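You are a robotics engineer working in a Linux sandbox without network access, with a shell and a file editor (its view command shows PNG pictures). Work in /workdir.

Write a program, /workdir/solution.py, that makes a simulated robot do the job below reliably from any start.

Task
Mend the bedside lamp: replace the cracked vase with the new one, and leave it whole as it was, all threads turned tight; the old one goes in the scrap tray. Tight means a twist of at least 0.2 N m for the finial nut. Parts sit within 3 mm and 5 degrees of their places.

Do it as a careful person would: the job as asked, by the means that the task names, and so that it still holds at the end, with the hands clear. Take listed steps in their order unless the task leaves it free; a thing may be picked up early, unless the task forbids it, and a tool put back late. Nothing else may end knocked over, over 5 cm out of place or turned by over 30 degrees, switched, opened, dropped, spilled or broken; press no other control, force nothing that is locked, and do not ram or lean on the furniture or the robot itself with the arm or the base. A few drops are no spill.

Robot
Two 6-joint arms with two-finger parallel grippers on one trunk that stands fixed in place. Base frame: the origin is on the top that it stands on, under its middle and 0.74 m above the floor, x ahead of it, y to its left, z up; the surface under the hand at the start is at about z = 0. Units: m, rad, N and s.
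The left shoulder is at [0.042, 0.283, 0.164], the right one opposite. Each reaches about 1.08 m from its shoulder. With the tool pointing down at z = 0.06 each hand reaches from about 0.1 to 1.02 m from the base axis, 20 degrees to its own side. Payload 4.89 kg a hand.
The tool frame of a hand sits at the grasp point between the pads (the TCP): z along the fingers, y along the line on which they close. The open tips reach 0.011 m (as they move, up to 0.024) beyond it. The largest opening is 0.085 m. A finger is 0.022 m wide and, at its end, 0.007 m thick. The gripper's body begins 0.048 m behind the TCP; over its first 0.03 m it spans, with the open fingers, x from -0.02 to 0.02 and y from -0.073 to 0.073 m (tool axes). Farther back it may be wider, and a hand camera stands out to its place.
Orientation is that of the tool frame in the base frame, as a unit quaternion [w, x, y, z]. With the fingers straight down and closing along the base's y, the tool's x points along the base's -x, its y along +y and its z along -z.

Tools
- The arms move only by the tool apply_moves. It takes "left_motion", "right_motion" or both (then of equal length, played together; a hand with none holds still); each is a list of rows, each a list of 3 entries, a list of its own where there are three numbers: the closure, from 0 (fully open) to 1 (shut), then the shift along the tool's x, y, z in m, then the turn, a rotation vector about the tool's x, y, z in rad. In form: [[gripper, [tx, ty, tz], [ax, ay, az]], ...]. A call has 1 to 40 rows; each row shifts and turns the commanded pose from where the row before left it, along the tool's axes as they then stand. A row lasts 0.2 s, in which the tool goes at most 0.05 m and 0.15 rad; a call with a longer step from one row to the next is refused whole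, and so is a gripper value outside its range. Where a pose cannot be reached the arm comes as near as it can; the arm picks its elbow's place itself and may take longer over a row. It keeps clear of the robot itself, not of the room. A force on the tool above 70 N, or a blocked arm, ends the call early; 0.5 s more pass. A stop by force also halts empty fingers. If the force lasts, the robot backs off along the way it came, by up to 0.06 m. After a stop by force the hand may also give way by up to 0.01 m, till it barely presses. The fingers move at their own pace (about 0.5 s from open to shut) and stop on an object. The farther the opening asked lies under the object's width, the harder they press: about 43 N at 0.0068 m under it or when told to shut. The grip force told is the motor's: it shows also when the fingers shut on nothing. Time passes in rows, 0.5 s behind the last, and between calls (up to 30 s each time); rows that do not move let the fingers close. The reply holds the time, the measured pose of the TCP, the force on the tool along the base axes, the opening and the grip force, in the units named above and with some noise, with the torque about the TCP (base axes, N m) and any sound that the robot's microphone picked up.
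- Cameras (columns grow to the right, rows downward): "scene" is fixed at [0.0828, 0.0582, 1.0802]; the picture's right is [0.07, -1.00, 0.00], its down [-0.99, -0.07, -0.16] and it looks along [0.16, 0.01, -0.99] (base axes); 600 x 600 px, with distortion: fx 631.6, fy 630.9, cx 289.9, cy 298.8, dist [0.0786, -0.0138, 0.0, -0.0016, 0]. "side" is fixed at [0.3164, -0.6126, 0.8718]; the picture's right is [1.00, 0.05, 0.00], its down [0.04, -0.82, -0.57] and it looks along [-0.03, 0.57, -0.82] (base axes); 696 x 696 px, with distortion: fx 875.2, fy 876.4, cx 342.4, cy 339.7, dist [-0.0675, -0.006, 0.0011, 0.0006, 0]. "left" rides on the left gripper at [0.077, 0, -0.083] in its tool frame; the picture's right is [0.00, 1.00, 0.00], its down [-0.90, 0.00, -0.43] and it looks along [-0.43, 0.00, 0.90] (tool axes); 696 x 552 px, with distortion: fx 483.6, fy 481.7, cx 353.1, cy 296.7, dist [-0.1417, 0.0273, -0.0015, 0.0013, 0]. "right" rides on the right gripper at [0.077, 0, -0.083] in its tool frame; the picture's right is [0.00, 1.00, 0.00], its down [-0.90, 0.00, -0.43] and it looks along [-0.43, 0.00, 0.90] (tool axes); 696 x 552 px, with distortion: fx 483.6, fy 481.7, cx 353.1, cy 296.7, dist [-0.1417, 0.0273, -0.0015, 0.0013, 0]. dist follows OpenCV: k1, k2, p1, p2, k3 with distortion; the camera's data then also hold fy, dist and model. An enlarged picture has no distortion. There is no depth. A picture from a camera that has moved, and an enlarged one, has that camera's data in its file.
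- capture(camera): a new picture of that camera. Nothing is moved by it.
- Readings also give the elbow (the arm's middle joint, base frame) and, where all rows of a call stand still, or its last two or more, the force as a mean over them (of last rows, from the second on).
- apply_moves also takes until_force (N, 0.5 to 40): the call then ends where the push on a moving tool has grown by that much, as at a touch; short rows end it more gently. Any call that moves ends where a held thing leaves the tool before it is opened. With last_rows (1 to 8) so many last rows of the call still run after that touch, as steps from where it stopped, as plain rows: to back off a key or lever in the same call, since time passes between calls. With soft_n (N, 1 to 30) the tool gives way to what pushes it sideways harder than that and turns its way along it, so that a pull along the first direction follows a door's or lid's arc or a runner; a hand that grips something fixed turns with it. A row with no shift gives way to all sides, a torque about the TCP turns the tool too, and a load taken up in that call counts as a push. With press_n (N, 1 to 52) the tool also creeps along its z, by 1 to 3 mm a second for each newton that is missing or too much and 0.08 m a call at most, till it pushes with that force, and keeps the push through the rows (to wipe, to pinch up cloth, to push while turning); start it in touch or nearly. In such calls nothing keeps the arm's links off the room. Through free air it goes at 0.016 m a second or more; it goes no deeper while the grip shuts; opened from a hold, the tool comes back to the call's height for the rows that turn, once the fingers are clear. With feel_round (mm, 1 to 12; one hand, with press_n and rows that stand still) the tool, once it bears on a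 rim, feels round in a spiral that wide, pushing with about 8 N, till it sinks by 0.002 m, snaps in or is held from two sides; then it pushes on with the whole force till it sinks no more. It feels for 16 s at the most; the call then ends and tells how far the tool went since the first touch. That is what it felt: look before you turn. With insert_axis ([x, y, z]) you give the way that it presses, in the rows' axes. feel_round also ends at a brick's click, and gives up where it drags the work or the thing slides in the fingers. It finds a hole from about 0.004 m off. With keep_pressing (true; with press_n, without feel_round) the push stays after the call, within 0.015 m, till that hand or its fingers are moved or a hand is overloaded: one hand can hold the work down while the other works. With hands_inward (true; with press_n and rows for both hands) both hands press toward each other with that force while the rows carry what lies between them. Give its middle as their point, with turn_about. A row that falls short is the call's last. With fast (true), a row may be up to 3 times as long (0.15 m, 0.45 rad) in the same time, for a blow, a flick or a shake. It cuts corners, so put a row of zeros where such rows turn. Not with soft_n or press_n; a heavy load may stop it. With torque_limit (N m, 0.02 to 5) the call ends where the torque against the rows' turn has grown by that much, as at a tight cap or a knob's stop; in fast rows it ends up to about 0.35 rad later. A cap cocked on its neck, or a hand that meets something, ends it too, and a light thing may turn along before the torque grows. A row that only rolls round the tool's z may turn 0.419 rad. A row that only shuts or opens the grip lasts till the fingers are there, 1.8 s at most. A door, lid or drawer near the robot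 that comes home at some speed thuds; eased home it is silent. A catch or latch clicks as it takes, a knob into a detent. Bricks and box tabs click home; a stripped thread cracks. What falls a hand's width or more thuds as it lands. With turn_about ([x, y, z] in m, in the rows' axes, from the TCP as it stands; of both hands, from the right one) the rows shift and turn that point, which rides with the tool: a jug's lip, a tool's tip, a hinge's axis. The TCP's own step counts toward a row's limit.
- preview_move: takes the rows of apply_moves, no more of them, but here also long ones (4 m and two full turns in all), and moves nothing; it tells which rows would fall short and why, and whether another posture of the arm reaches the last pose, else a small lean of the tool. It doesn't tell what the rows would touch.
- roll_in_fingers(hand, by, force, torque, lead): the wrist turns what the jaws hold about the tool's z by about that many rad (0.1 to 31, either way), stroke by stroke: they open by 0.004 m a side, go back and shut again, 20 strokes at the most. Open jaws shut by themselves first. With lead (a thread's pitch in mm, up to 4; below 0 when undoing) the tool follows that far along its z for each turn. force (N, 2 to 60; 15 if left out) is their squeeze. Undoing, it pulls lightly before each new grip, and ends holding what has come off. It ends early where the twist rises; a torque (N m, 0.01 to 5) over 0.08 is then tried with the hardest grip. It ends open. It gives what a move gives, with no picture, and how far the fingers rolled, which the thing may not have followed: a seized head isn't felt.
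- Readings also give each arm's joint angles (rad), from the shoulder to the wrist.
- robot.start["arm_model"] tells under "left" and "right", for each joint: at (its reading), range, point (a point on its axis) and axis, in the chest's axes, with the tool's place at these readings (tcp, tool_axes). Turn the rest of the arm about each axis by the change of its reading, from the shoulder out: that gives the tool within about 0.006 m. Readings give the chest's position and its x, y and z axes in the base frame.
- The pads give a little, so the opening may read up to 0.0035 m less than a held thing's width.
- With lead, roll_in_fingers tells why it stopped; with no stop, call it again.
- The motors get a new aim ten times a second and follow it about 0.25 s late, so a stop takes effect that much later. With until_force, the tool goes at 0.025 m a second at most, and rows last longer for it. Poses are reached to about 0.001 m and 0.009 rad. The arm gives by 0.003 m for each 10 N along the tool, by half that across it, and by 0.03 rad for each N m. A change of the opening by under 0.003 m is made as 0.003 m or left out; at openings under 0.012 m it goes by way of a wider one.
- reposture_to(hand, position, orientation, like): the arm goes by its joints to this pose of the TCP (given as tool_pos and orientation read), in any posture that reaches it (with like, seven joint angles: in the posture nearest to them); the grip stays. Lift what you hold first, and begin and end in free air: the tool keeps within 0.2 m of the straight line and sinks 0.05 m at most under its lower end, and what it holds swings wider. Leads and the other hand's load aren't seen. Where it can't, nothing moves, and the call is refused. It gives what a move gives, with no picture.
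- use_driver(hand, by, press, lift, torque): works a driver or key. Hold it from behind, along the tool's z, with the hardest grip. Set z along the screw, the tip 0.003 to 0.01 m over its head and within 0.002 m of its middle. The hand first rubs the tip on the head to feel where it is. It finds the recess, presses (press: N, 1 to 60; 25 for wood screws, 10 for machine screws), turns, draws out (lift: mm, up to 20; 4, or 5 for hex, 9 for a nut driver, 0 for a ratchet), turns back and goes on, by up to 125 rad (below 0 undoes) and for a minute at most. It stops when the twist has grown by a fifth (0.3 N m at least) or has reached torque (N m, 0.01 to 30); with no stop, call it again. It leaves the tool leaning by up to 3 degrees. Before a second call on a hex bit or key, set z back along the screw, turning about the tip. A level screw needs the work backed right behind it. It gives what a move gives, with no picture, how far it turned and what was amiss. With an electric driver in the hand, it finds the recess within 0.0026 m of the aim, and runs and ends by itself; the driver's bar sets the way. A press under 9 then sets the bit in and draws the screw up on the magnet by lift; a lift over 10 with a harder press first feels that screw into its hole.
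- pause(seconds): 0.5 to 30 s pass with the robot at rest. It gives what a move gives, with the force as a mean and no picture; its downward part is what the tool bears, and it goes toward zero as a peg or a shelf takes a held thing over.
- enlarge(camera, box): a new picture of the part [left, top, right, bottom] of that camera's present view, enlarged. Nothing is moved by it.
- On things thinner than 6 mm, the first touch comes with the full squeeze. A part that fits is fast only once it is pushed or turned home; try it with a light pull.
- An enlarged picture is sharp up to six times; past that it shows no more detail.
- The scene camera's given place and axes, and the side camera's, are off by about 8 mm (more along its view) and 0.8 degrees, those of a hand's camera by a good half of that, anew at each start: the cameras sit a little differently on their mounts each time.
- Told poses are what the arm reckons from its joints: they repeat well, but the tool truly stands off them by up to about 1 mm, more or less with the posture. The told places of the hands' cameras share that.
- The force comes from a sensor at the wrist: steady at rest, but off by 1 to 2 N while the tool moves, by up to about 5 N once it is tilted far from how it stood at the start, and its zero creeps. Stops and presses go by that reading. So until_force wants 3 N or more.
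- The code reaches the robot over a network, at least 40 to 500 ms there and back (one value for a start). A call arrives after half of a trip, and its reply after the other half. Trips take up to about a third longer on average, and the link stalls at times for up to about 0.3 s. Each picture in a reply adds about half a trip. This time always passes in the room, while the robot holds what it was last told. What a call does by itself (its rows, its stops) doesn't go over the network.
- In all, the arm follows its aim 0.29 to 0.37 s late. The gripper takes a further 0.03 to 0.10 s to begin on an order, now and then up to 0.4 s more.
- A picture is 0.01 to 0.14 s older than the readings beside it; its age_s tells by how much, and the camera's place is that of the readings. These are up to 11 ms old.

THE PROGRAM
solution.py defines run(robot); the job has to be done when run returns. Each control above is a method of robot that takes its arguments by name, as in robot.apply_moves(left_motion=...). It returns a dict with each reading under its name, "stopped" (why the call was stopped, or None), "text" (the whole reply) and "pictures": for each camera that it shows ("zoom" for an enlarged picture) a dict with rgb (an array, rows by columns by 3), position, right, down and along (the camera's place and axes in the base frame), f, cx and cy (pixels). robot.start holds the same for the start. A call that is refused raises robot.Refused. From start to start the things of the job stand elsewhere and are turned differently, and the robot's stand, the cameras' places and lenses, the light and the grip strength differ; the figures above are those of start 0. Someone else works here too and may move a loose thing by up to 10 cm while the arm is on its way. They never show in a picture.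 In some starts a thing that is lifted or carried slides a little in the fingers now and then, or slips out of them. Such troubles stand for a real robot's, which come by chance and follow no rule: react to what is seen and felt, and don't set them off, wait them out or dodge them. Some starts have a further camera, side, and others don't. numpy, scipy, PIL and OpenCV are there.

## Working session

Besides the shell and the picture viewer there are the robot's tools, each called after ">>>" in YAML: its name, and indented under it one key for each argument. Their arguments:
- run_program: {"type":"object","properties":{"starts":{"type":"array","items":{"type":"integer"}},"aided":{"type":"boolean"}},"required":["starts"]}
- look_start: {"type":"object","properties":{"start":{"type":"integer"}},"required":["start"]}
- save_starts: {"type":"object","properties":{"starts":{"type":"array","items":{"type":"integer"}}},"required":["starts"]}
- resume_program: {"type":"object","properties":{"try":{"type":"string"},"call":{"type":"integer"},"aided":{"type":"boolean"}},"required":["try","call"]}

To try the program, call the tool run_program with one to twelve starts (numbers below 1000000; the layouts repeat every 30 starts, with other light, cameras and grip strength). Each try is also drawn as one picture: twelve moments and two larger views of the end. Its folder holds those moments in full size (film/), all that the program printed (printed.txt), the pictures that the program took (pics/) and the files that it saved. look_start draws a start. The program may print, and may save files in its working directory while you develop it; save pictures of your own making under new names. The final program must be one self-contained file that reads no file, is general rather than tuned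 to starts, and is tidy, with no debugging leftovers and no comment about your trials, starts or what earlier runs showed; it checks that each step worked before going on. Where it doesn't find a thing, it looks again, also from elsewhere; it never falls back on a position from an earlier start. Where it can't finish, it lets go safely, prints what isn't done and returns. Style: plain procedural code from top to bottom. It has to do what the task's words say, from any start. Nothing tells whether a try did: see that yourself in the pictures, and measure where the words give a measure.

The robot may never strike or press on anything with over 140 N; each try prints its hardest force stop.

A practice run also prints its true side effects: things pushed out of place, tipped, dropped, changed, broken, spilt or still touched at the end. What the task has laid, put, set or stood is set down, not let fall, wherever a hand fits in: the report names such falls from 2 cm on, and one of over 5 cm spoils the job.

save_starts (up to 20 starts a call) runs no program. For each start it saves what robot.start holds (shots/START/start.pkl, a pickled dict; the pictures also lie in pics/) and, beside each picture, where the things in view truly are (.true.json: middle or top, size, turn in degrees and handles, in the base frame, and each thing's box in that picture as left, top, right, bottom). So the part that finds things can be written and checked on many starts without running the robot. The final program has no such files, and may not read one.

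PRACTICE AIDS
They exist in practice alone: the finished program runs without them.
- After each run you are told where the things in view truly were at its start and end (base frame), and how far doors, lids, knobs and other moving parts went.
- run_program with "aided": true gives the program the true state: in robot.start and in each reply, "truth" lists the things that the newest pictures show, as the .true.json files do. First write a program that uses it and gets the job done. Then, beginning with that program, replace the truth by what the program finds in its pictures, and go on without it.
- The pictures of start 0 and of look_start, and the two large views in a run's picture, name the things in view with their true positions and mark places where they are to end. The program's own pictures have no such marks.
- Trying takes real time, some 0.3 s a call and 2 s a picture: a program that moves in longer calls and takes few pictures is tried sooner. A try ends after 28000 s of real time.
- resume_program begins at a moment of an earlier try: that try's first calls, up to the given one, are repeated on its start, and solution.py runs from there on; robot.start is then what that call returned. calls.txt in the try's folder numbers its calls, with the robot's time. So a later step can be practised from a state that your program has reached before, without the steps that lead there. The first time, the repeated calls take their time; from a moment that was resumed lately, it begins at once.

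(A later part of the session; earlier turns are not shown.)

View /workdir/v/a.png

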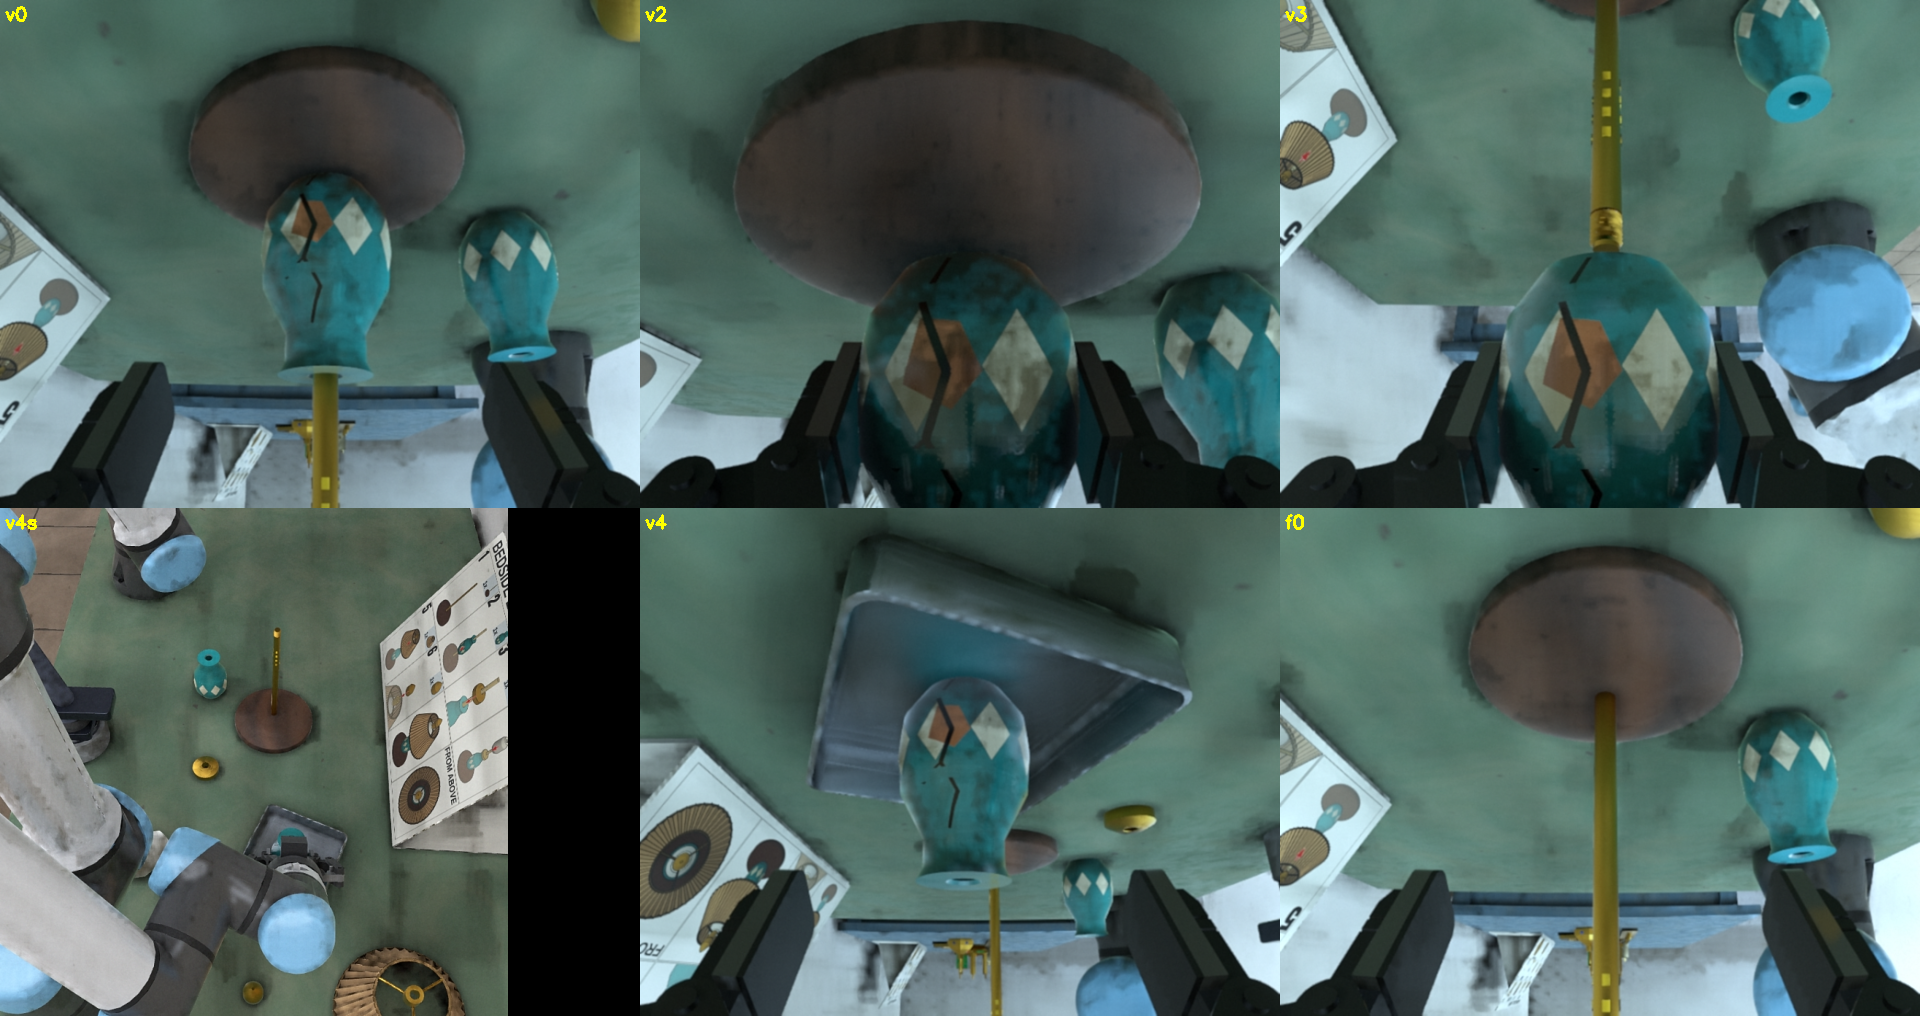

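```bash
cd /workdir; mkdir -p src; cat > src/motion.py <<'E'
# ---------------------------------------------------------------- poses and kinematics

def rot(vector):
    return Rotation.from_rotvec(vector).as_matrix()


def rotvec(matrix):
    return Rotation.from_matrix(matrix).as_rotvec()


def unit(v):
    return v / np.linalg.norm(v)


def heading(azimuth):
    return np.array([np.cos(azimuth), np.sin(azimuth), 0.0])


def wrap(angle, period=2 * np.pi):
    return (angle + period / 2) % period - period / 2


def attitude(azimuth, tilt=0.0):
    """Tool axes with the fingers tilted from straight down toward the azimuth, the camera behind them."""
    return rot([0, 0, azimuth]) @ rot([0, -tilt, 0]) @ np.diag([-1.0, 1.0, -1.0])


def tool_pose(hand):
    w, x, y, z = now.reading[hand + "_orientation"]
    return np.array(now.reading[hand + "_tool_pos"]), Rotation.from_quat([x, y, z, w]).as_matrix()


def joints(hand):
    return np.array(now.reading[hand + "_joint angles"])


def arm_chain(hand, angles):
    """Joint points, joint axes and tool pose of an arm at these joint angles."""
    model = now.robot.start["arm_model"][hand]
    turn, shift = np.eye(3), np.array(now.robot.start["chest position"], float)
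    points, axes = [], []
    for k in JOINTS:
        point, axis = np.array(model["point"][k]), np.array(model["axis"][k])
        points.append(turn @ point + shift)
        axes.append(turn @ axis)
        step = cv2.Rodrigues(axis * (angles[k] - model["at"][k]))[0]
        turn, shift = turn @ step, shift + turn @ (point - step @ point)
    return np.array(points), np.array(axes), turn @ model["tcp"] + shift, turn @ np.array(model["tool_axes"]).T


def solve_arm(hand, position, axes, seed):
    """Joint angles next to the seed that reach the pose, or None."""
    angles = seed.copy()
    limits = np.array(now.robot.start["arm_model"][hand]["range"])
    for _ in range(40):
        points, joint_axes, tcp, tool = arm_chain(hand, angles)
        error = np.r_[position - tcp, cv2.Rodrigues(axes @ tool.T)[0].ravel()]
        if np.abs(error).max() < 2e-3:
            inside = (angles > limits[:, 0] + 0.05) & (angles < limits[:, 1] - 0.05)
            return angles if inside[JOINTS].all() else None
        jacobian = np.c_[np.cross(joint_axes, tcp - points), joint_axes].T
        step = np.linalg.solve(jacobian.T @ jacobian + 1e-4 * np.eye(6), jacobian.T @ error)
        angles[JOINTS] += step * min(1.0, 0.4 / np.abs(step).max())
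    return None


def between(start, end, count):
    """Poses from after start up to end. The azimuth goes the way that keeps clear of the wrist's limit."""
    (p0, r0), (p1, r1) = start, end
    turn = rotvec(r1 @ r0.T)
    shares = np.arange(1, count + 1) / count
    return [(p0 + (p1 - p0) * s, rot(turn * s) @ r0) for s in shares]


def steps(start, end, stride, turn):
    count = max(np.linalg.norm(end[0] - start[0]) / stride, np.linalg.norm(rotvec(end[1] @ start[1].T)) / turn)
    return between(start, end, max(1, int(np.ceil(count))))


# ---------------------------------------------------------------- moving

def closure(opening):
    return float(np.clip(1 - opening / 0.085, 0, 1))


def as_rows(start, poses, grip):
    rows = []
    for position, axes in poses:
        rows.append([grip, (start[1].T @ (position - start[0])).tolist(), rotvec(start[1].T @ axes).tolist()])
        start = position, axes
    return rows


def aim(hand):
    """The commanded pose: the measured place, and the commanded axes while the tool follows them."""
    position, axes = tool_pose(hand)
    if np.linalg.norm(rotvec(axes @ now.axes[hand].T)) > 0.02:
        now.axes[hand] = axes
    return position, now.axes[hand]


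def play(hand, rows, **options):
    """Plays the rows; tells whether they ran to their end."""
    for first in range(0, len(rows), 40):
        chunk = rows[first:first + 40]
        now.reading = now.robot.apply_moves(**{hand + "_motion": chunk}, **options)
        now.grip[hand] = chunk[-1][0]
        trace(hand)
        if now.reading["stopped"] or "out of reach" in now.reading["text"]:
            return False
        for row in chunk:
            now.axes[hand] = now.axes[hand] @ rot(row[2])
    return True


def move(hand, path, stride=0.045, opening=None, **options):
    """Moves the tool along straight lines through the poses of the path."""
    start = aim(hand)
    poses = [start]
    for pose in path:
        poses += steps(poses[-1], pose, stride, 0.14)
    grip = now.grip[hand] if opening is None else closure(opening)
    return play(hand, as_rows(start, poses[1:], grip), **options)


def settle(hand, pose, tolerance=0.0004):
    for _ in range(3):
        if np.linalg.norm(tool_pose(hand)[0] - pose[0]) < tolerance:
            break
        move(hand, [pose])


def set_fingers(hand, opening):
    play(hand, [[closure(opening), STILL, STILL]] * 2)


def reachable(hand, path):
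    start = aim(hand)
    reply = now.robot.preview_move(**{hand + "_motion": as_rows(start, path, now.grip[hand])})
    return "short" not in reply["text"]


def lower_to_touch(hand, depth, force=3.5):
    """Lowers the tool; tells whether it met something."""
    position, axes = aim(hand)
    move(hand, [(position - depth * UP, axes)], stride=0.005, until_force=force)
    return bool(now.reading["stopped"])
E
cat > src/head.py <<'E'
from types import SimpleNamespace

import cv2
import numpy as np
from scipy.spatial.transform import Rotation

JOINTS = [0, 1, 3, 4, 5, 6]
UP = np.array([0.0, 0.0, 1.0])
STILL = [0.0, 0.0, 0.0]
now = SimpleNamespace()
E
cat > src/aided.py <<'E'
import pickle
TN={'finial':'finial nut','shade':'pleated bedside shade','diffuser':'opal diffuser','cap':'brass vase cap','old vase':'cracked vase','new vase':'new vase','foot':'weighted lamp foot','tray':'old scrap','leaflet':'leaflet'}
HT={'finial':.030,'shade':.096,'diffuser':.070,'cap':.014,'old vase':.085,'new vase':.085,'foot':.219}
RAD={'finial':.0135,'shade':.087,'diffuser':.024,'cap':.021,'old vase':.0285,'new vase':.0285}
SEAT={'finial':.209,'shade':.113,'diffuser':.123,'cap':.109,'old vase':.024,'new vase':.024}
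TILT=0.68
# tilt, height of the grip point on the part, its place in the tool frame (x, z), opening
GRIP={'finial':(0,.011,0,.016,.045),'shade':(0,.096,0,.0140,.036),'diffuser':(TILT,.030,0,.008,.085),'cap':(TILT,.0065,.0045,.0215,.075),'old vase':(TILT,.032,0,.010,.085),'new vase':(TILT,.032,0,.010,.085)}
T={}
def upd(r):
    for t in r.get('truth') or []:
        for k,v in TN.items():
            if t['name']==v:
                old=T.get(k); T[k]=t
                if old and k!=now.held and k!='tray' and np.linalg.norm(np.array(old['centre'])-t['centre'])>0.0025: print('   !! MOVED',k,old['centre'],'->',t['centre'],'yaw',old['yaw'],t['yaw'],'tilt',t['tilt'],'t',now.reading['time'])
                if old and k=='tray' and np.linalg.norm(np.array(old['top'])-t['top'])>0.0025: print('   !! MOVED tray',old['top'],t['top'],'t',now.reading['time'])
def trace(hand):
    r=now.reading; upd(r)
    s='%6.1f %s %s F%s w%.4f'%(r['time'],hand[0],r[hand+'_tool_pos'],r[hand+'_force'],r[hand+'_grip_width'])
    if now.held:
        t=T[now.held]; p,R=tool_pose(hand); s+=' | %s in hand %s tilt %s'%(now.held,np.round(1000*R.T@(t['centre']-p),1),t['tilt'])
    ex=[l[:150] for l in r['text'].split('\n') if not l.startswith(('left_','right_','chest','time','right joints','left joints')) and 'changed by as much' not in l]
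    print(s,'TOUCH' if r['stopped'] else '',ex or '')
def snap(cam,tag):
    r=now.robot.capture(camera=cam); upd(r); now.n+=1
    p=dict(r['pictures'][cam]); p['rgb']=cv2.imencode('.png',p['rgb'][:,:,::-1])[1]
    pickle.dump((p,{k:v for k,v in now.reading.items() if k not in('pictures','text')},dict(T)),open('s%03d_%s_%s.pkl'%(now.n,cam,tag.replace(' ','')),'wb'))
def base(name):
    c=np.array(T[name]['centre']); return c-[0,0,HT[name]/2]
def obstacles(skip):
    out=[]
    for k in RAD:
        if k in T and k not in skip:
            b=base(k); out.append((b[0],b[1],RAD[k],b[2]+HT[k]))
    if 'foot' not in skip: out+=[(*now.L[:2],0.066,0.024),(*now.L[:2],0.006,0.219)]
    if 'tray' not in skip: out.append((*T['tray']['top'][:2],0.095,0.03))
    if 'leaflet' in T:
        c=np.array(T['leaflet']['centre']); a=np.radians(T['leaflet']['yaw']+90); u=heading(a); v=heading(a+np.pi/2)
        for i in np.linspace(-.2,.2,15):
            for j in (0.015,.045,.075,.105,.14,.18): out.append((*(c+u*(j-.096)+v*i)[:2],.022,min(.265,(j+.015)*1.75)))
    return np.array(out)
HAND=np.array([(0,.05,.008,.012),(0,-.05,.008,.012),(0,.055,-.035,.02),(0,-.055,-.035,.02),(0,.05,-.07,.023),(0,-.05,-.07,.023),(0,0,-.08,.033),(0,0,-.115,.04),(0,0,-.16,.042),(0,0,-.2,.05),(.085,0,-.097,.028),(.055,0,-.125,.02)])
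def clearance(hand,q,p,R,obs):
    P,A,_,_=arm_chain(hand,q)
    sp=[np.c_[HAND[:,:3]@R.T+p,HAND[:,3]]]
    for a,b,r,n in ((P[2],P[3],.05,8),(P[3]+.15*(P[3]-P[4]),P[4],.065,3),(P[4],P[5],.065,2)):
        sp.append(np.c_[np.linspace(a,b,n),np.full(n,r)])
    sp=np.vstack(sp)
    d=np.linalg.norm(sp[:,None,:2]-obs[None,:,:2],axis=2)-obs[None,:,2]; dz=sp[:,None,2]-obs[None,:,3]
    return (np.where((d<0)&(dz<0),np.maximum(d,dz),np.hypot(np.maximum(d,0),np.maximum(dz,0)))-sp[:,3:4]).min()
def grasp_pose(name,b,az,tilt=None):
    t,hgt,x,z,_=GRIP[name]; R=attitude(az,t if tilt is None else tilt)
    return b+hgt*UP-R@[x,0,z],R
def above(pose,z): return np.r_[pose[0][:2],z],pose[1]
def back(pose,d): return pose[0]-d*pose[1][:,2],pose[1]
def room(hand,poses,obs):
    q=now.home[hand]; c=1
    for p,R in poses:
        q=solve_arm(hand,p,R,q)
        if q is None: return -1
        c=min(c,clearance(hand,q,p,R,obs))
    return c
def natural(hand,b): return np.arctan2(b[1]-(.42 if hand=='left' else -.42),b[0]-.06)
def choose_az(hand,name,b,skip,pref,tilt=None,azs=None):
    obs=obstacles(skip); c=[]
    for az in (azs if azs is not None else np.arange(-1,3.3,.2) if hand=='right' else np.arange(-3,1.2,.2)):
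        g=grasp_pose(name,b,az,tilt); r=room(hand,[g,back(g,.09)],obs)
        if r>0.004: c.append((min(r,.025)*60-abs(az-pref),az,r))
    for _,az,r in sorted(c,reverse=True)[:12]:
        g=grasp_pose(name,b,az,tilt)
        if reachable(hand,[above(aim(hand),.36),above(back(g,.09),.33),back(g,.09),g,above(g,.33)]):
            print('az',name,round(az,2),'room',round(r,3)); return az
def travel(hand,pose,z,opening=None):
    a=aim(hand); path=[above(a,max(z,a[0][2])),above(pose,max(z,pose[0][2])),pose]
    if a[0][2]>=z: path=path[1:]
    return move(hand,path,opening=opening)
def take(hand,name,az,tilt=None):
    for k in range(4):
        b=base(name); g=grasp_pose(name,b,az,tilt)
        travel(hand,back(g,.08),.30 if k==0 or np.linalg.norm(back(g,.08)[0]-aim(hand)[0])>.03 else 0,GRIP[name][4]); snap(hand,'pre_'+name)
        if np.linalg.norm(base(name)-b)<.002: break
    move(hand,[g],stride=.03); settle(hand,g,.0007)
    set_fingers(hand,0); now.held=name; trace(hand); snap(hand,'grip_'+name)
    return g
def lift(hand,name,z):
    a=aim(hand); d=z-base(name)[2]
    move(hand,[(a[0]+min(d,.03)*UP,a[1])],stride=.015)
    if d>.03: move(hand,[(a[0]+d*UP,a[1])],stride=.03)
def holding(hand): return now.reading[hand+'_grip_width']>.012
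class Lost(Exception): pass
def put(hand,name,b,az,tilt=None):
    g=grasp_pose(name,b,az,tilt); z=grasp_pose(name,b*0+.235,az,tilt)[0][2]
    if not holding(hand): raise Lost
    travel(hand,above(g,g[0][2]+.012),z)
    if not holding(hand): raise Lost
    if not lower_to_touch(hand,.025): print('NO TOUCH'); raise Lost
    set_fingers(hand,GRIP[name][4]); now.held=None
    move(hand,[back(aim(hand),.08)]); snap(hand,'put_'+name)
def park(hand,name):
    obs=obstacles([name]); c=[]
    for x in np.arange(.14,.62,.04):
        for y in np.arange(-.66,.1,.04):
            d=(np.hypot(obs[:,0]-x,obs[:,1]-y)-obs[:,2]).min()-RAD[name]
            rl=np.hypot(x-now.L[0],y-now.L[1])
            lane=np.array([x,y,0])-now.L; al=-lane@heading(now.az); la=abs(lane@heading(now.az+np.pi/2))
            if np.hypot(x-.06,y+.42)<(.40 if GRIP[name][0] else .33) or np.hypot(x,y)<.18: continue
            if name in('shade','diffuser') and al<.42 and la<.2: continue
            if d>.05: c.append((rl-2*min(d,.09),x,y))
    for _,x,y in sorted(c)[:15]:
        b=np.array([x,y,0]); az=choose_az(hand,name,b,[name],now.az if GRIP[name][0] else now.lastaz,azs=None if GRIP[name][0] else [now.lastaz])
        if az is not None: return b,az
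def thread(hand,name,az):
    top=.219 if name!='shade' else .219-.08
    g=grasp_pose(name,now.L+(top+.008)*UP,az)
    if not holding(hand): raise Lost
    travel(hand,g,grasp_pose(name,now.L+.24*UP,az)[0][2])
    if not holding(hand): raise Lost
    g=(g[0]+np.r_[(now.L-base(name))[:2]+(tool_pose(hand)[0]-g[0])[:2],0],g[1]); settle(hand,g); snap(hand,'over_'+name)
    if name=='finial': return g
    for dx,dy in [(0,0),(1.3,0),(-1.3,0),(0,1.3),(0,-1.3),(2.6,0),(-2.6,0),(1.3,1.3),(-1.3,-1.3),(1.3,-1.3),(-1.3,1.3)]:
        g1=(g[0]+heading(az)*dx/1000+heading(az+np.pi/2)*dy/1000,g[1]); settle(hand,g1)
        if not lower_to_touch(hand,.022): break
        move(hand,[g1])
    else: raise Lost
    for k in range(6):
        d=base(name)[2]-SEAT[name]
        if d<.0015: break
        a=aim(hand); move(hand,[(a[0]-(d+.006)*UP,a[1])],stride=.005,until_force=5,soft_n=2)
    print('seated',T[name])
    set_fingers(hand,GRIP[name][4]); now.held=None
    move(hand,[back(aim(hand),.08)]); snap(hand,'on_'+name)
def spin(hand,angle,grip,lead=0.0):
    n=int(np.ceil(abs(angle)/.41)); return [[grip,[0,0,lead*angle/n/2/np.pi],[0,0,angle/n]]]*n
def run(robot):
    now.robot=robot; now.reading=robot.start; now.grip={'left':0.,'right':0.}; now.held=None; now.n=0; T.clear()
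    now.axes={h:attitude(0) for h in now.grip}; now.home={h:joints(h) for h in now.grip}; upd(robot.start)
    h='right'; now.L=np.r_[T['finial']['centre'][:2],0]
    try: job(h)
    except Lost:
        print('LOST',now.held); now.reading=robot.pause(seconds=3); trace(h); snap('scene','lost'); snap(h,'lost'); print(T[now.held] if now.held else '')
def job(h):
    L=now.L
    move('left',[(np.array([.06,.42,.47])+.52*heading(a),attitude(a-.25)) for a in (.3,.8,1.3,1.8)])
    now.home[h]=solve_arm(h,np.array([.35,-.1,.3]),attitude(1.2,.3),now.home[h])
    move(h,[(np.array([.36,-.3,.5]),attitude(0))]); snap(h,'survey'); snap('scene','survey')
    move(h,[(np.array([.3,.1,.5]),attitude(0))]); snap(h,'survey')
    for az,t in ((-1.1,0),(0,0),(1.57,0),(3.1,0)):
        R=attitude(az,t); move(h,[(L+.265*UP,R)]); snap(h,'cal')
    move(h,[(L+.265*UP,attitude(1.57))]); move(h,[(L+.25*UP,attitude(1.3,TILT))]); snap(h,'cal')
    move(h,[(L+.265*UP,attitude(0))])
    play(h,spin(h,2.85-joints(h)[6],closure(.045)))
    g=(grasp_pose('finial',L+.209*UP,0)[0],aim(h)[1]); move(h,[g],stride=.02); settle(h,g)
    now.held='finial'
    for k in range(12):
        play(h,[[1.,STILL,STILL]]+spin(h,-5.7,1.,.0015)+[[1.,[0,0,-.002],STILL]])
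        if now.reading[h+'_force'][2]>-2.5: break
        play(h,[[1.,[0,0,.002],STILL],[closure(.038),STILL,STILL]]+spin(h,5.7,closure(.038)))
    snap(h,'grip_finial'); lift(h,'finial',.235)
    a=aim(h); az0=np.arctan2(-a[1][1,0],-a[1][0,0]); play(h,spin(h,joints(h)[0]-1.2-joints(h)[6],1.)); a=aim(h); now.lastaz=np.arctan2(-a[1][1,0],-a[1][0,0])
    now.az=choose_az(h,'old vase',L+.024*UP,list(RAD)[:5]+['foot'],1.25)
    P={}
    P['finial']=park(h,'finial'); put(h,'finial',*P['finial'])
    now.lastaz=np.pi/2; take(h,'shade',np.pi/2); lift(h,'shade',.235); P['shade']=park(h,'shade'); put(h,'shade',*P['shade'])
    for n in ('diffuser','cap'):
        take(h,n,now.az); lift(h,n,.232); P[n]=park(h,n); put(h,n,*P[n])
    n='old vase'; take(h,n,now.az); lift(h,n,.232); b=np.array(T['tray']['top']); put(h,n,b,choose_az(h,n,b,[n,'tray'],now.az))
    n='new vase'; az=choose_az(h,n,base(n),[n],now.az)
    if az is None:
        az=choose_az(h,n,base(n)+.045*UP,[n],now.az,0.0); print('STAGE',az)
        if az is None: raise Lost
        GRIP['x']=GRIP[n]; GRIP[n]=(0,.08,0,.008,.07); take(h,n,az); lift(h,n,.12); GRIP[n]=GRIP['x']; b,az2=park(h,n); GRIP[n]=(0,.08,0,.008,.07); put(h,n,b,az); GRIP[n]=GRIP['x']; az=az2
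    P[n]=(None,az)
    for n in ('new vase','cap','diffuser','shade','finial'):
        az=P[n][1]; raz=now.az
        if n=='shade':
            raz=np.pi/2; az=raz+wrap(np.radians(T[n]['yaw']+90),2*np.pi/3)
        if n=='finial': raz=az
        if n in ('cap','diffuser'): az=choose_az(h,n,base(n),[n],az)
        take(h,n,az); lift(h,n,.1); g=thread(h,n,raz)
    play(h,spin(h,-2.85-joints(h)[6],1.)); settle(h,(g[0],aim(h)[1]))
    lower_to_touch(h,.02,4)
    for k in range(10):
        play(h,[[1.,STILL,STILL]]+spin(h,5.7,1.,.0015),**(dict(press_n=5) if k<1 else dict(torque_limit=.3)))
        print(T['finial'],T['foot']['yaw'],T['shade']['yaw'],now.reading[h+'_wrist_torque'])
        if now.reading['stopped']: break
        play(h,[[closure(.038),STILL,STILL]]+spin(h,-2.85-joints(h)[6],closure(.038)))
    set_fingers(h,.05); now.held=None; move(h,[back(aim(h),.1)]); snap(h,'end')
E
cat src/head.py src/motion.py src/aided.py > solution.py
```

```text
(no output)
```

>>> run_program:
  starts: [1,2]
  aided: true

```text
start 1: the program ran to its end; ended at 143 s after 80 calls; force stops 0; side effects: none; picture: runs/009_start1/film.png
truly, at the start (base frame, m): new vase middle [0.284, 0.235, 0.043], turned -161.0 degrees; brass vase cap middle [0.325, 0.0, 0.116], turned -90.0 degrees; opal diffuser middle [0.325, 0.0, 0.158], turned -90.0 degrees; pleated bedside shade middle [0.325, 0.0, 0.161], turned -90.0 degrees; finial nut middle [0.325, 0.0, 0.224], turned -90.0 degrees; cracked vase middle [0.325, 0.0, 0.067], turned -90.0 degrees; old scrap top [0.386, -0.319, 0.004], turned -113.0 degrees; leaflet middle [0.534, 0.086, 0.133], turned -89.0 degrees
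truly, at the end (base frame, m): 
.2234] F[-0.3, 0.3, 0.9] w0.0208 | shade in hand [ 0.1 -0.2 62.4] tilt 0  
 103.2 r [0.3248, 0.0003, 0.2526] F[0.3, 0.3, -1.0] w0.0208 | shade in hand [ 0.2  0.1 61.6] tilt 0  
 104.7 r [0.3242, -0.0002, 0.3459] F[0.5, 0.0, -1.2] w0.0208 | shade in hand [ 0.7  0.5 61.9] tilt 0  
az shade 1.57 room 0.142
 109.1 r [0.5809, -0.4993, 0.1222] F[0.1, 0.3, -0.8] w0.0208 | shade in hand [ 0.6  0.2 62.2] tilt 0  
 110.6 r [0.5811, -0.4992, 0.1101] F[0.7, 0.9, 0.4] w0.0208 | shade in hand [ 0.7  0.4 62.1] tilt 0 TOUCH 
 111.9 r [0.581, -0.4992, 0.1101] F[0.1, 0.6, -0.2] w0.0364 | shade in hand [ 0.7  0.3 62.1] tilt 0  
 113.0 r [0.5812, -0.4991, 0.1905] F[0.3, 0.4, -0.2] w0.0364  
 117.2 r [0.3038, -0.0516, 0.2204] F[0.9, 0.7, 1.1] w0.0852  
 118.7 r [0.3233, -0.0052, 0.1595] F[0.8, 1.0, 0.7] w0.0852  
 120.2 r [0.3234, -0.0053, 0.1596] F[0.8, 1.1, 0.9] w0.0480  
 120.2 r [0.3234, -0.0053, 0.1596] F[0.8, 1.1, 0.9] w0.0480 | diffuser in hand [-3.3  0.4  4.7] tilt 0  
 121.4 r [0.3229, -0.0054, 0.1891] F[0.8, 0.3, 0.4] w0.0480 | diffuser in hand [-3.8 -0.   4.5] tilt 0  
 122.7 r [0.3237, -0.0048, 0.269] F[0.4, 0.8, 0.3] w0.0480 | diffuser in hand [-3.6 -0.1  5.5] tilt 0  
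az diffuser 1.4 room 0.017
 126.1 r [0.54, -0.2244, 0.0482] F[0.6, 1.1, 0.2] w0.0480 | diffuser in hand [-3.5 -0.1  4.4] tilt 1  
 127.6 r [0.5401, -0.2245, 0.0365] F[1.1, 0.6, 1.8] w0.0480 | diffuser in hand [-3.4  0.1  4.7] tilt 0 TOUCH 
 128.9 r [0.5401, -0.2245, 0.0365] F[0.5, 1.0, 0.8] w0.0852 | diffuser in hand [-3.4  0.1  4.7] tilt 0  
 130.0 r [0.5312, -0.2734, 0.0987] F[0.4, 1.1, 0.7] w0.0852  
 133.8 r [0.3026, -0.0572, 0.1969] F[0.7, 0.7, 1.2] w0.0751  
 135.3 r [0.3216, -0.0093, 0.135] F[0.7, 1.0, 1.2] w0.0751  
 136.8 r [0.3214, -0.0096, 0.1362] F[-2.6, -1.5, 4.1] w0.0413  
 136.8 r [0.3214, -0.0096, 0.1362] F[-2.6, -1.5, 4.1] w0.0413 | cap in hand [ 4.8  0.1 22.1] tilt 1  
 138.0 r [0.3206, -0.0096, 0.1638] F[-4.0, 0.9, -1.3] w0.0404 | cap in hand [ 4.9 -0.7 22.8] tilt 4  
 139.5 r [0.3224, -0.0097, 0.2612] F[0.5, 0.8, 0.6] w0.0019 | cap in hand [101.7 -75.  236. ] tilt 143 TOUCH ['heard: thud, thud', 'stopped in row 4 (right hand): the held thing left the tool; the commanded pose is now the measured one']
az cap 1.2 room 0.022
LOST cap
 143.2 r [0.3224, -0.0097, 0.2612] F[0.3, 0.6, 0.4] w0.0000 | cap in hand [101.7 -75.  236. ] tilt 143  
{'name': 'brass vase cap', 'centre': [0.418, 0.028, 0.014], 'size': [0.042, 0.04, 0.014], 'yaw': -75.0, 'tilt': 143, 'foot_top_z': [-0.008, 0.036]}

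start 2: the program ran to its end; ended at 206 s after 127 calls; force stops 0; side effects: none; picture: runs/009_start2/film.png
truly, at the start (base frame, m): new vase middle [0.041, 0.115, 0.043], turned 47.0 degrees; opal diffuser middle [0.225, 0.05, 0.158], turned -90.0 degrees; pleated bedside shade middle [0.225, 0.05, 0.161], turned -90.0 degrees; finial nut middle [0.225, 0.05, 0.224], turned -90.0 degrees; cracked vase middle [0.225, 0.05, 0.067], turned -90.0 degrees; old scrap top [0.307, -0.263, 0.004], turned -85.0 degrees; leaflet middle [0.499, 0.112, 0.133], turned -95.0 degrees
truly, at the end (base frame, m): new vase middle [0.041, 0.115, 0.043], turned 47.0 degrees; brass vase cap middle [0.583, -0.498, 0.007], turned -86.0 degrees; opal diffuser middle [0.462, -0.459, 0.035], turned -89.0 degrees; pleated bedside shade middle [0.582, -0.299, 0.048], turned -90.0 degrees; finial nut middle [0.181, -0.1, 0.015], turned -113.0 degrees; cracked vase middle [0.308, -0.262, 0.047], turned -67.0 degrees; old scrap top [0.307, -0.263, 0.004], turned -85.0 degrees; scrap tray middle [0.307, -0.263, 0.015], turned -85.0 degrees; weighted lamp foot middle [0.225, 0.05, 0.109], turned -90.0 degrees
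t: [-0.326, 1.201]']
 158.8 r [0.2208, 0.04, 0.1363] F[-2.2, -4.4, 4.2] w0.0412 | cap in hand [ 4.4 -0.2 22.6] tilt 1  ['head pan, tilt: [-0.326, 1.201]']
 160.4 r [0.2204, 0.0396, 0.1636] F[-4.1, -3.8, -0.8] w0.0404 | cap in hand [ 4.1 -0.6 23.2] tilt 3  ['head pan, tilt: [-0.326, 1.201]']
 162.1 r [0.2209, 0.0398, 0.2601] F[-0.2, -0.7, 1.1] w0.0404 | cap in hand [ 3.8 -0.6 24.1] tilt 3  ['head pan, tilt: [-0.326, 1.201]']
az cap 1.2 room 0.031
 167.5 r [0.5785, -0.5089, 0.0384] F[-1.0, -0.8, 0.9] w0.0404 | cap in hand [ 3.7 -0.2 23.3] tilt 3  ['head pan, tilt: [-0.326, 1.201]']
 169.1 r [0.5786, -0.5087, 0.0279] F[-0.6, -1.7, 2.5] w0.0404 | cap in hand [ 3.5 -0.1 22.7] tilt 2 TOUCH ['head pan, tilt: [-0.326, 1.201]']
 171.0 r [0.5785, -0.5086, 0.0278] F[-0.4, -1.0, 1.6] w0.0751 | cap in hand [ 4.2 -0.3 23.4] tilt 0  ['head pan, tilt: [-0.326, 1.201]']
 172.3 r [0.5602, -0.5561, 0.09] F[-0.3, -1.0, 1.1] w0.0751  ['head pan, tilt: [-0.326, 1.201]']
 178.4 r [0.2029, -0.0029, 0.1273] F[-0.7, -1.0, 1.8] w0.0852  ['head pan, tilt: [-0.326, 1.201]']
 180.3 r [0.2231, 0.0444, 0.0644] F[-0.8, -0.6, 1.3] w0.0852  ['head pan, tilt: [-0.326, 1.201]']
 182.4 r [0.2231, 0.0442, 0.0648] F[-1.4, -1.2, 2.1] w0.0568  ['head pan, tilt: [-0.326, 1.201]']
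 182.4 r [0.2231, 0.0442, 0.0648] F[-1.4, -1.2, 2.1] w0.0568 | old vase in hand [-6.1  0.3  2.1] tilt 0  ['head pan, tilt: [-0.326, 1.201]']
 184.1 r [0.2231, 0.0445, 0.0945] F[-0.8, -1.1, -0.3] w0.0568 | old vase in hand [-5.5  0.2  2.5] tilt 0  ['head pan, tilt: [-0.326, 1.201]']
 186.2 r [0.2225, 0.0431, 0.2725] F[-0.4, -1.3, -0.5] w0.0568 | old vase in hand [-5.9 -0.2  2.9] tilt 0  ['head pan, tilt: [-0.326, 1.201]']
az old vase 1.6 room 0.112
 190.2 r [0.3081, -0.2681, 0.0557] F[0.5, -1.1, 0.6] w0.0568 | old vase in hand [-6.9 -0.1  2.7] tilt 0  ['head pan, tilt: [-0.326, 1.201]']
 191.8 r [0.3087, -0.2681, 0.0442] F[0.6, -2.5, 3.0] w0.0568 | old vase in hand [-7.3  0.5  2.4] tilt 0 TOUCH ['head pan, tilt: [-0.326, 1.201]']
 193.7 r [0.3086, -0.268, 0.0442] F[0.1, -1.7, 1.9] w0.0852 | old vase in hand [-6.4  0.4  1.6] tilt 0  ['head pan, tilt: [-0.326, 1.201]']
 195.0 r [0.3095, -0.3149, 0.1017] F[-0.3, -1.5, 1.3] w0.0852  ["right hand out of reach, approached as far as the arm can: row 2 (row 2: the arm would meet the robot's body; short by 0.005 m and 0.0 rad)", 'head pan, tilt: [-0.326, 1.201]']
STAGE None
LOST None
 204.7 r [0.3094, -0.3149, 0.1018] F[-0.1, -1.1, 1.5] w0.0852  ['head pan, tilt: [-0.326, 1.201]']
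```

```bash
cd /workdir; ls runs
```

```text
003_start0
004_start0
005_start0
006_start0
007_start0
008_start0
009_start1
009_start2
```

```bash
cd /workdir; tail -14 runs/009_start1/calls.txt; grep -n "MOVED\|heard" runs/009*/printed.txt | cut -c1-200; cat > src/x.py <<'E'
def run(robot):
    now.robot=robot; now.reading=robot.start; now.grip={'left':0.,'right':0.}; now.held=None; now.n=0; T.clear()
    now.axes={h:tool_pose(h)[1] for h in now.grip}; upd(robot.start); h='right'; n='cap'
    L=np.array([.325,0,0]); b=L+.109*UP
    for az in (1.2,1.45):
      for g5 in [(.68,.0065,.0045,.0215,.06),(.68,.0065,.007,.0195,.06),(.45,.005,.005,.0205,.06),(.68,.005,.003,.012,.06),(.68,.005,.0,.006,.06),(.52,.005,.0,.014,.06)]:
        print('GRIP',az,g5); GRIP[n]=g5; g=grasp_pose(n,b,az)
        move(h,[back(g,.03),g],opening=.06); settle(h,g); set_fingers(h,0); now.held=n; trace(h)
        move(h,[(g[0]+.03*UP,g[1])],stride=.015); print(T[n]['centre'],T[n]['yaw'])
        move(h,[(g[0]+.001*UP,g[1])],stride=.015); set_fingers(h,.06); now.held=None; print(T[n]['centre'],T[n]['yaw'])
E
cat src/head.py src/motion.py src/aided.py src/x.py > solution.py; sed -i "s/'right joints','left joints')/'right joints','left joints','head pan')/" src/aided.py
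```

```text
67 128.9 s apply_moves
68 130.0 s apply_moves
69 130.1 s capture
70 133.8 s apply_moves
71 133.9 s capture
72 135.3 s apply_moves
73 136.8 s apply_moves
74 136.8 s capture
75 138.0 s apply_moves
76 139.5 s apply_moves
77 139.7 s preview_move
78 143.2 s pause
79 143.3 s capture
80 143.4 s capture
runs/009_start1/printed.txt:61: 139.5 r [0.3224, -0.0097, 0.2612] F[0.5, 0.8, 0.6] w0.0019 | cap in hand [101.7 -75.  236. ] tilt 143 TOUCH ['heard: thud, thud', 'stopped in row 4 (right hand): the he
```

>>> resume_program:
  try: "runs/009_start1"
  call: 71
  aided: true

```text
start 1: the program ran to its end; ended at 243 s after 89 calls; force stops 0; side effects: none; picture: runs/010_start1/film.png
truly, at the start (base frame, m): new vase middle [0.284, 0.235, 0.043], turned -161.0 degrees; brass vase cap middle [0.325, 0.0, 0.116], turned -90.0 degrees; opal diffuser middle [0.325, 0.0, 0.158], turned -90.0 degrees; pleated bedside shade middle [0.325, 0.0, 0.161], turned -90.0 degrees; finial nut middle [0.325, 0.0, 0.224], turned -90.0 degrees; cracked vase middle [0.325, 0.0, 0.067], turned -90.0 degrees; old scrap top [0.386, -0.319, 0.004], turned -113.0 degrees; leaflet middle [0.534, 0.086, 0.133], turned -89.0 degrees
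truly, at the end (base frame, m): new vase middle [0.284, 0.235, 0.043], turned -161.0 degrees; brass vase cap middle [0.325, 0.0, 0.116], turned -97.0 degrees; opal diffuser middle [0.541, -0.219, 0.035], turned -79.0 degrees; pleated bedside shade middle [0.581, -0.5, 0.048], turned -90.0 degrees; finial nut middle [0.181, -0.1, 0.015], turned -101.0 degrees; cracked vase middle [0.325, 0.0, 0.067], turned -90.0 degrees; old scrap top [0.386, -0.319, 0.004], turned -113.0 degrees; weighted lamp foot middle [0.325, 0.0, 0.109], turned -90.0 degrees; leaflet middle [0.534, 0.086, 0.133], turned -89.0 degrees; scrap tray middle [0.386, -0.319, 0.015], turned -113.0 degrees
and [ 3.6 -0.6 18.6] tilt 0  
 216.7 r [0.3248, -0.0042, 0.1644] F[0.5, 0.8, -0.3] w0.0400 | cap in hand [ 3.4  0.4 18.8] tilt 0  
[0.325, 0.001, 0.146] -97.0
 217.8 r [0.3245, -0.0045, 0.1355] F[0.7, 0.9, -0.3] w0.0400 | cap in hand [ 3.6  0.  17.7] tilt 0  
 219.2 r [0.3245, -0.0045, 0.1355] F[0.2, 0.8, 0.7] w0.0600 | cap in hand [ 4.4  0.  19.5] tilt 0  
[0.325, 0.0, 0.116] -97.0
GRIP 1.45 (0.68, 0.005, 0.003, 0.012, 0.06)
 220.5 r [0.3238, -0.0058, 0.1255] F[0.6, 1.0, 1.0] w0.0600  
 221.4 r [0.3251, -0.0047, 0.1251] F[0.8, 0.7, 1.1] w0.0600  
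 222.3 r [0.3247, -0.0055, 0.1255] F[0.7, 1.1, 0.9] w0.0600  
 223.2 r [0.3238, -0.0045, 0.1253] F[0.4, 0.9, 0.8] w0.0600  
 225.2 r [0.3241, -0.0048, 0.1254] F[-0.1, -1.2, 6.2] w0.0400  
 225.2 r [0.3241, -0.0048, 0.1254] F[-0.1, -1.2, 6.2] w0.0400 | cap in hand [ 2.1 -0.3 10.4] tilt 0  
 226.3 r [0.324, -0.0051, 0.1541] F[1.2, 0.9, 0.0] w0.0400 | cap in hand [ 1.7 -0.4 10.3] tilt 0  
[0.325, 0.0, 0.145] -97.0
 227.4 r [0.3244, -0.0054, 0.1268] F[0.6, 1.0, 0.6] w0.0400 | cap in hand [ 1.9  0.  11. ] tilt 0  
 228.7 r [0.3244, -0.0055, 0.1267] F[0.3, 1.2, 1.1] w0.0600 | cap in hand [ 3.2 -0.1 11.2] tilt 0  
[0.325, -0.001, 0.116] -97.0
GRIP 1.45 (0.68, 0.005, 0.0, 0.006, 0.06)
 229.8 r [0.3242, -0.0036, 0.1191] F[0.4, 1.3, 1.3] w0.0600  
 230.7 r [0.3246, -0.0037, 0.1183] F[0.7, 1.0, 0.8] w0.0600  
 232.7 r [0.3246, -0.0039, 0.1186] F[-0.2, 0.3, 4.4] w0.0396  
 232.7 r [0.3246, -0.0039, 0.1186] F[-0.2, 0.3, 4.4] w0.0396 | cap in hand [-0.6 -0.   3.9] tilt 0  
 234.0 r [0.3245, -0.004, 0.1482] F[0.9, 0.9, -0.4] w0.0396 | cap in hand [-0.4 -0.1  4.4] tilt 0  
[0.325, -0.001, 0.145] -97.0
 235.1 r [0.3247, -0.0035, 0.1199] F[0.7, 1.1, 0.6] w0.0396 | cap in hand [-0.9  0.1  4.5] tilt 0  
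 236.4 r [0.3246, -0.0035, 0.1198] F[0.5, 1.2, 1.0] w0.0607 | cap in hand [-0.4  0.   5.2] tilt 0  
[0.325, 0.0, 0.116] -97.0
GRIP 1.45 (0.52, 0.005, 0.0, 0.014, 0.06)
 237.7 r [0.3243, -0.0072, 0.1261] F[0.5, 1.0, 0.9] w0.0607  
 239.0 r [0.3243, -0.007, 0.1263] F[0.1, 0.9, 0.7] w0.0400  
 239.0 r [0.3243, -0.007, 0.1263] F[0.1, 0.9, 0.7] w0.0400 | cap in hand [-1.   0.1 12.4] tilt 0  
 240.1 r [0.3241, -0.0071, 0.1554] F[0.4, 1.2, -0.2] w0.0400 | cap in hand [-1.1 -0.1 12.6] tilt 0  
[0.325, 0.0, 0.145] -97.0
 241.2 r [0.3245, -0.0069, 0.1275] F[0.4, 0.6, 0.3] w0.0400 | cap in hand [-1.3  0.3 11.7] tilt 0  
 242.5 r [0.3244, -0.0069, 0.1275] F[0.5, 0.5, 0.7] w0.0600 | cap in hand [-0.3  0.2 13.4] tilt 0  
[0.325, 0.0, 0.116] -97.0
```

```bash
cd /workdir; cut -c1-130 runs/010*/printed.txt | grep -v "w0.06"
```

```text
GRIP 1.2 (0.68, 0.0065, 0.0045, 0.0215, 0.06)
 140.0 r [0.3205, -0.01, 0.1371] F[0.3, 0.8, 3.8] w0.0408  
 140.0 r [0.3205, -0.01, 0.1371] F[0.3, 0.8, 3.8] w0.0408 | cap in hand [ 4.  -0.3 23.9] tilt 1  
 141.5 r [0.3217, -0.009, 0.1629] F[-5.7, -7.9, 12.0] w0.0100 | cap in hand [22.2  0.1 42.4] tilt 0 TOUCH ['stopped in row 2 (righ
[0.325, 0.0, 0.116] -96.0
 142.6 r [0.3215, -0.0097, 0.1483] F[-1.9, 0.2, 31.6] w0.0100 | cap in hand [13.1  0.3 31.3] tilt 0  
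[0.325, 0.0, 0.116] -96.0
GRIP 1.2 (0.68, 0.0065, 0.007, 0.0195, 0.06)
 150.3 r [0.323, -0.0069, 0.1347] F[0.6, 1.1, 0.9] w0.0420  
 150.3 r [0.323, -0.0069, 0.1347] F[0.6, 1.1, 0.9] w0.0420 | cap in hand [ 5.9 -0.3 19.3] tilt 0  
 151.6 r [0.3225, -0.0062, 0.1656] F[0.6, 1.1, 0.1] w0.0420 | cap in hand [ 6.4 -0.1 18.7] tilt 0  
[0.325, 0.0, 0.147] -97.0
 152.8 r [0.3226, -0.0061, 0.1366] F[0.7, 0.5, 0.9] w0.0420 | cap in hand [ 5.8  0.3 19.2] tilt 0  
[0.325, 0.0, 0.116] -97.0
GRIP 1.2 (0.45, 0.005, 0.005, 0.0205, 0.06)
 159.4 r [0.3234, -0.0035, 0.1339] F[0.4, 0.9, 0.6] w0.0415  
 159.4 r [0.3234, -0.0035, 0.1339] F[0.4, 0.9, 0.6] w0.0415 | cap in hand [ 4.4 -0.2 17.8] tilt 0  
 160.7 r [0.3231, -0.0039, 0.1647] F[0.7, 0.7, -0.4] w0.0415 | cap in hand [ 3.8 -0.4 17.8] tilt 0  
[0.325, 0.0, 0.147] -97.0
 161.8 r [0.3236, -0.0043, 0.1358] F[0.5, 0.7, -0.2] w0.0415 | cap in hand [ 3.7  0.3 18. ] tilt 0  
[0.325, -0.001, 0.116] -98.0
GRIP 1.2 (0.68, 0.005, 0.003, 0.012, 0.06)
 168.7 r [0.3228, -0.005, 0.1252] F[0.4, 1.1, 0.8] w0.0415  
 168.7 r [0.3228, -0.005, 0.1252] F[0.4, 1.1, 0.8] w0.0415 | cap in hand [ 1.5 -0.3 10.6] tilt 0  
 170.0 r [0.3231, -0.0051, 0.1551] F[0.6, 1.0, 0.1] w0.0415 | cap in hand [ 1.5  0.1 10.5] tilt 0  
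[0.325, 0.0, 0.146] -98.0
 171.1 r [0.3231, -0.0045, 0.126] F[1.3, 0.9, 0.3] w0.0415 | cap in hand [ 1.8 -0.2 10.1] tilt 0  
[0.325, 0.0, 0.116] -98.0
GRIP 1.2 (0.68, 0.005, 0.0, 0.006, 0.06)
 176.4 r [0.3238, -0.0034, 0.1188] F[0.8, 1.2, 1.4] w0.0415  
 176.4 r [0.3238, -0.0034, 0.1188] F[0.8, 1.2, 1.4] w0.0415 | cap in hand [-1.   0.1  4.4] tilt 0  
 177.5 r [0.3232, -0.0038, 0.1485] F[0.9, 1.3, 0.2] w0.0415 | cap in hand [-1.7 -0.3  4.6] tilt 0  
[0.325, 0.0, 0.146] -98.0
 178.6 r [0.3236, -0.0036, 0.1201] F[0.8, 1.2, 0.7] w0.0415 | cap in hand [-1.1 -0.   4.8] tilt 0  
[0.325, 0.0, 0.116] -99.0
GRIP 1.2 (0.52, 0.005, 0.0, 0.014, 0.06)
 185.9 r [0.3222, -0.0063, 0.1266] F[0.6, 0.7, 0.6] w0.0415  
 185.9 r [0.3222, -0.0063, 0.1266] F[0.6, 0.7, 0.6] w0.0415 | cap in hand [-0.7 -0.3 12.6] tilt 0  
 187.0 r [0.3223, -0.0063, 0.1556] F[0.5, 0.7, 0.0] w0.0415 | cap in hand [-0.7 -0.3 12.6] tilt 0  
[0.325, 0.0, 0.145] -99.0
 188.1 r [0.3229, -0.0066, 0.1271] F[0.6, 0.7, 0.1] w0.0415 | cap in hand [-1.   0.4 12.2] tilt 0  
[0.325, -0.001, 0.116] -99.0
GRIP 1.45 (0.68, 0.0065, 0.0045, 0.0215, 0.06)
 195.2 r [0.324, -0.0107, 0.1347] F[0.3, 0.9, 1.0] w0.0400  
 195.2 r [0.324, -0.0107, 0.1347] F[0.3, 0.9, 1.0] w0.0400 | cap in hand [ 3.4  0.3 21.3] tilt 0  
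 196.5 r [0.3232, -0.0101, 0.1651] F[0.5, 1.0, 0.1] w0.0400 | cap in hand [ 4.  -0.6 21.3] tilt 0  
[0.325, 0.0, 0.146] -99.0
 197.6 r [0.3238, -0.0097, 0.1363] F[0.1, 0.0, 0.6] w0.0400 | cap in hand [ 4.5 -0.1 21.2] tilt 0  
[0.325, 0.0, 0.116] -98.0
GRIP 1.45 (0.68, 0.0065, 0.007, 0.0195, 0.06)
 204.3 r [0.3247, -0.0067, 0.1348] F[0.3, 0.6, 1.1] w0.0400  
 204.3 r [0.3247, -0.0067, 0.1348] F[0.3, 0.6, 1.1] w0.0400 | cap in hand [ 6.6  0.5 18.8] tilt 0  
 206.3 r [0.3245, -0.0071, 0.1653] F[1.0, 1.5, 0.5] w0.0100 | cap in hand [25.5  0.2 42.8] tilt 0 TOUCH ['stopped in row 3 (right 
[0.325, 0.0, 0.116] -97.0
 207.4 r [0.3243, -0.007, 0.1484] F[-2.6, -1.7, 32.8] w0.0100 | cap in hand [15.3 -0.8 29.5] tilt 0  
[0.325, 0.0, 0.116] -97.0
GRIP 1.45 (0.45, 0.005, 0.005, 0.0205, 0.06)
 215.4 r [0.3239, -0.0047, 0.1343] F[0.5, 0.7, 0.5] w0.0400  
 215.4 r [0.3239, -0.0047, 0.1343] F[0.5, 0.7, 0.5] w0.0400 | cap in hand [ 3.6 -0.6 18.6] tilt 0  
 216.7 r [0.3248, -0.0042, 0.1644] F[0.5, 0.8, -0.3] w0.0400 | cap in hand [ 3.4  0.4 18.8] tilt 0  
[0.325, 0.001, 0.146] -97.0
 217.8 r [0.3245, -0.0045, 0.1355] F[0.7, 0.9, -0.3] w0.0400 | cap in hand [ 3.6  0.  17.7] tilt 0  
[0.325, 0.0, 0.116] -97.0
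GRIP 1.45 (0.68, 0.005, 0.003, 0.012, 0.06)
 225.2 r [0.3241, -0.0048, 0.1254] F[-0.1, -1.2, 6.2] w0.0400  
 225.2 r [0.3241, -0.0048, 0.1254] F[-0.1, -1.2, 6.2] w0.0400 | cap in hand [ 2.1 -0.3 10.4] tilt 0  
 226.3 r [0.324, -0.0051, 0.1541] F[1.2, 0.9, 0.0] w0.0400 | cap in hand [ 1.7 -0.4 10.3] tilt 0  
[0.325, 0.0, 0.145] -97.0
 227.4 r [0.3244, -0.0054, 0.1268] F[0.6, 1.0, 0.6] w0.0400 | cap in hand [ 1.9  0.  11. ] tilt 0  
[0.325, -0.001, 0.116] -97.0
GRIP 1.45 (0.68, 0.005, 0.0, 0.006, 0.06)
 232.7 r [0.3246, -0.0039, 0.1186] F[-0.2, 0.3, 4.4] w0.0396  
 232.7 r [0.3246, -0.0039, 0.1186] F[-0.2, 0.3, 4.4] w0.0396 | cap in hand [-0.6 -0.   3.9] tilt 0  
 234.0 r [0.3245, -0.004, 0.1482] F[0.9, 0.9, -0.4] w0.0396 | cap in hand [-0.4 -0.1  4.4] tilt 0  
[0.325, -0.001, 0.145] -97.0
 235.1 r [0.3247, -0.0035, 0.1199] F[0.7, 1.1, 0.6] w0.0396 | cap in hand [-0.9  0.1  4.5] tilt 0  
[0.325, 0.0, 0.116] -97.0
GRIP 1.45 (0.52, 0.005, 0.0, 0.014, 0.06)
 239.0 r [0.3243, -0.007, 0.1263] F[0.1, 0.9, 0.7] w0.0400  
 239.0 r [0.3243, -0.007, 0.1263] F[0.1, 0.9, 0.7] w0.0400 | cap in hand [-1.   0.1 12.4] tilt 0  
 240.1 r [0.3241, -0.0071, 0.1554] F[0.4, 1.2, -0.2] w0.0400 | cap in hand [-1.1 -0.1 12.6] tilt 0  
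[0.325, 0.0, 0.145] -97.0
 241.2 r [0.3245, -0.0069, 0.1275] F[0.4, 0.6, 0.3] w0.0400 | cap in hand [-1.3  0.3 11.7] tilt 0  
[0.325, 0.0, 0.116] -97.0
```

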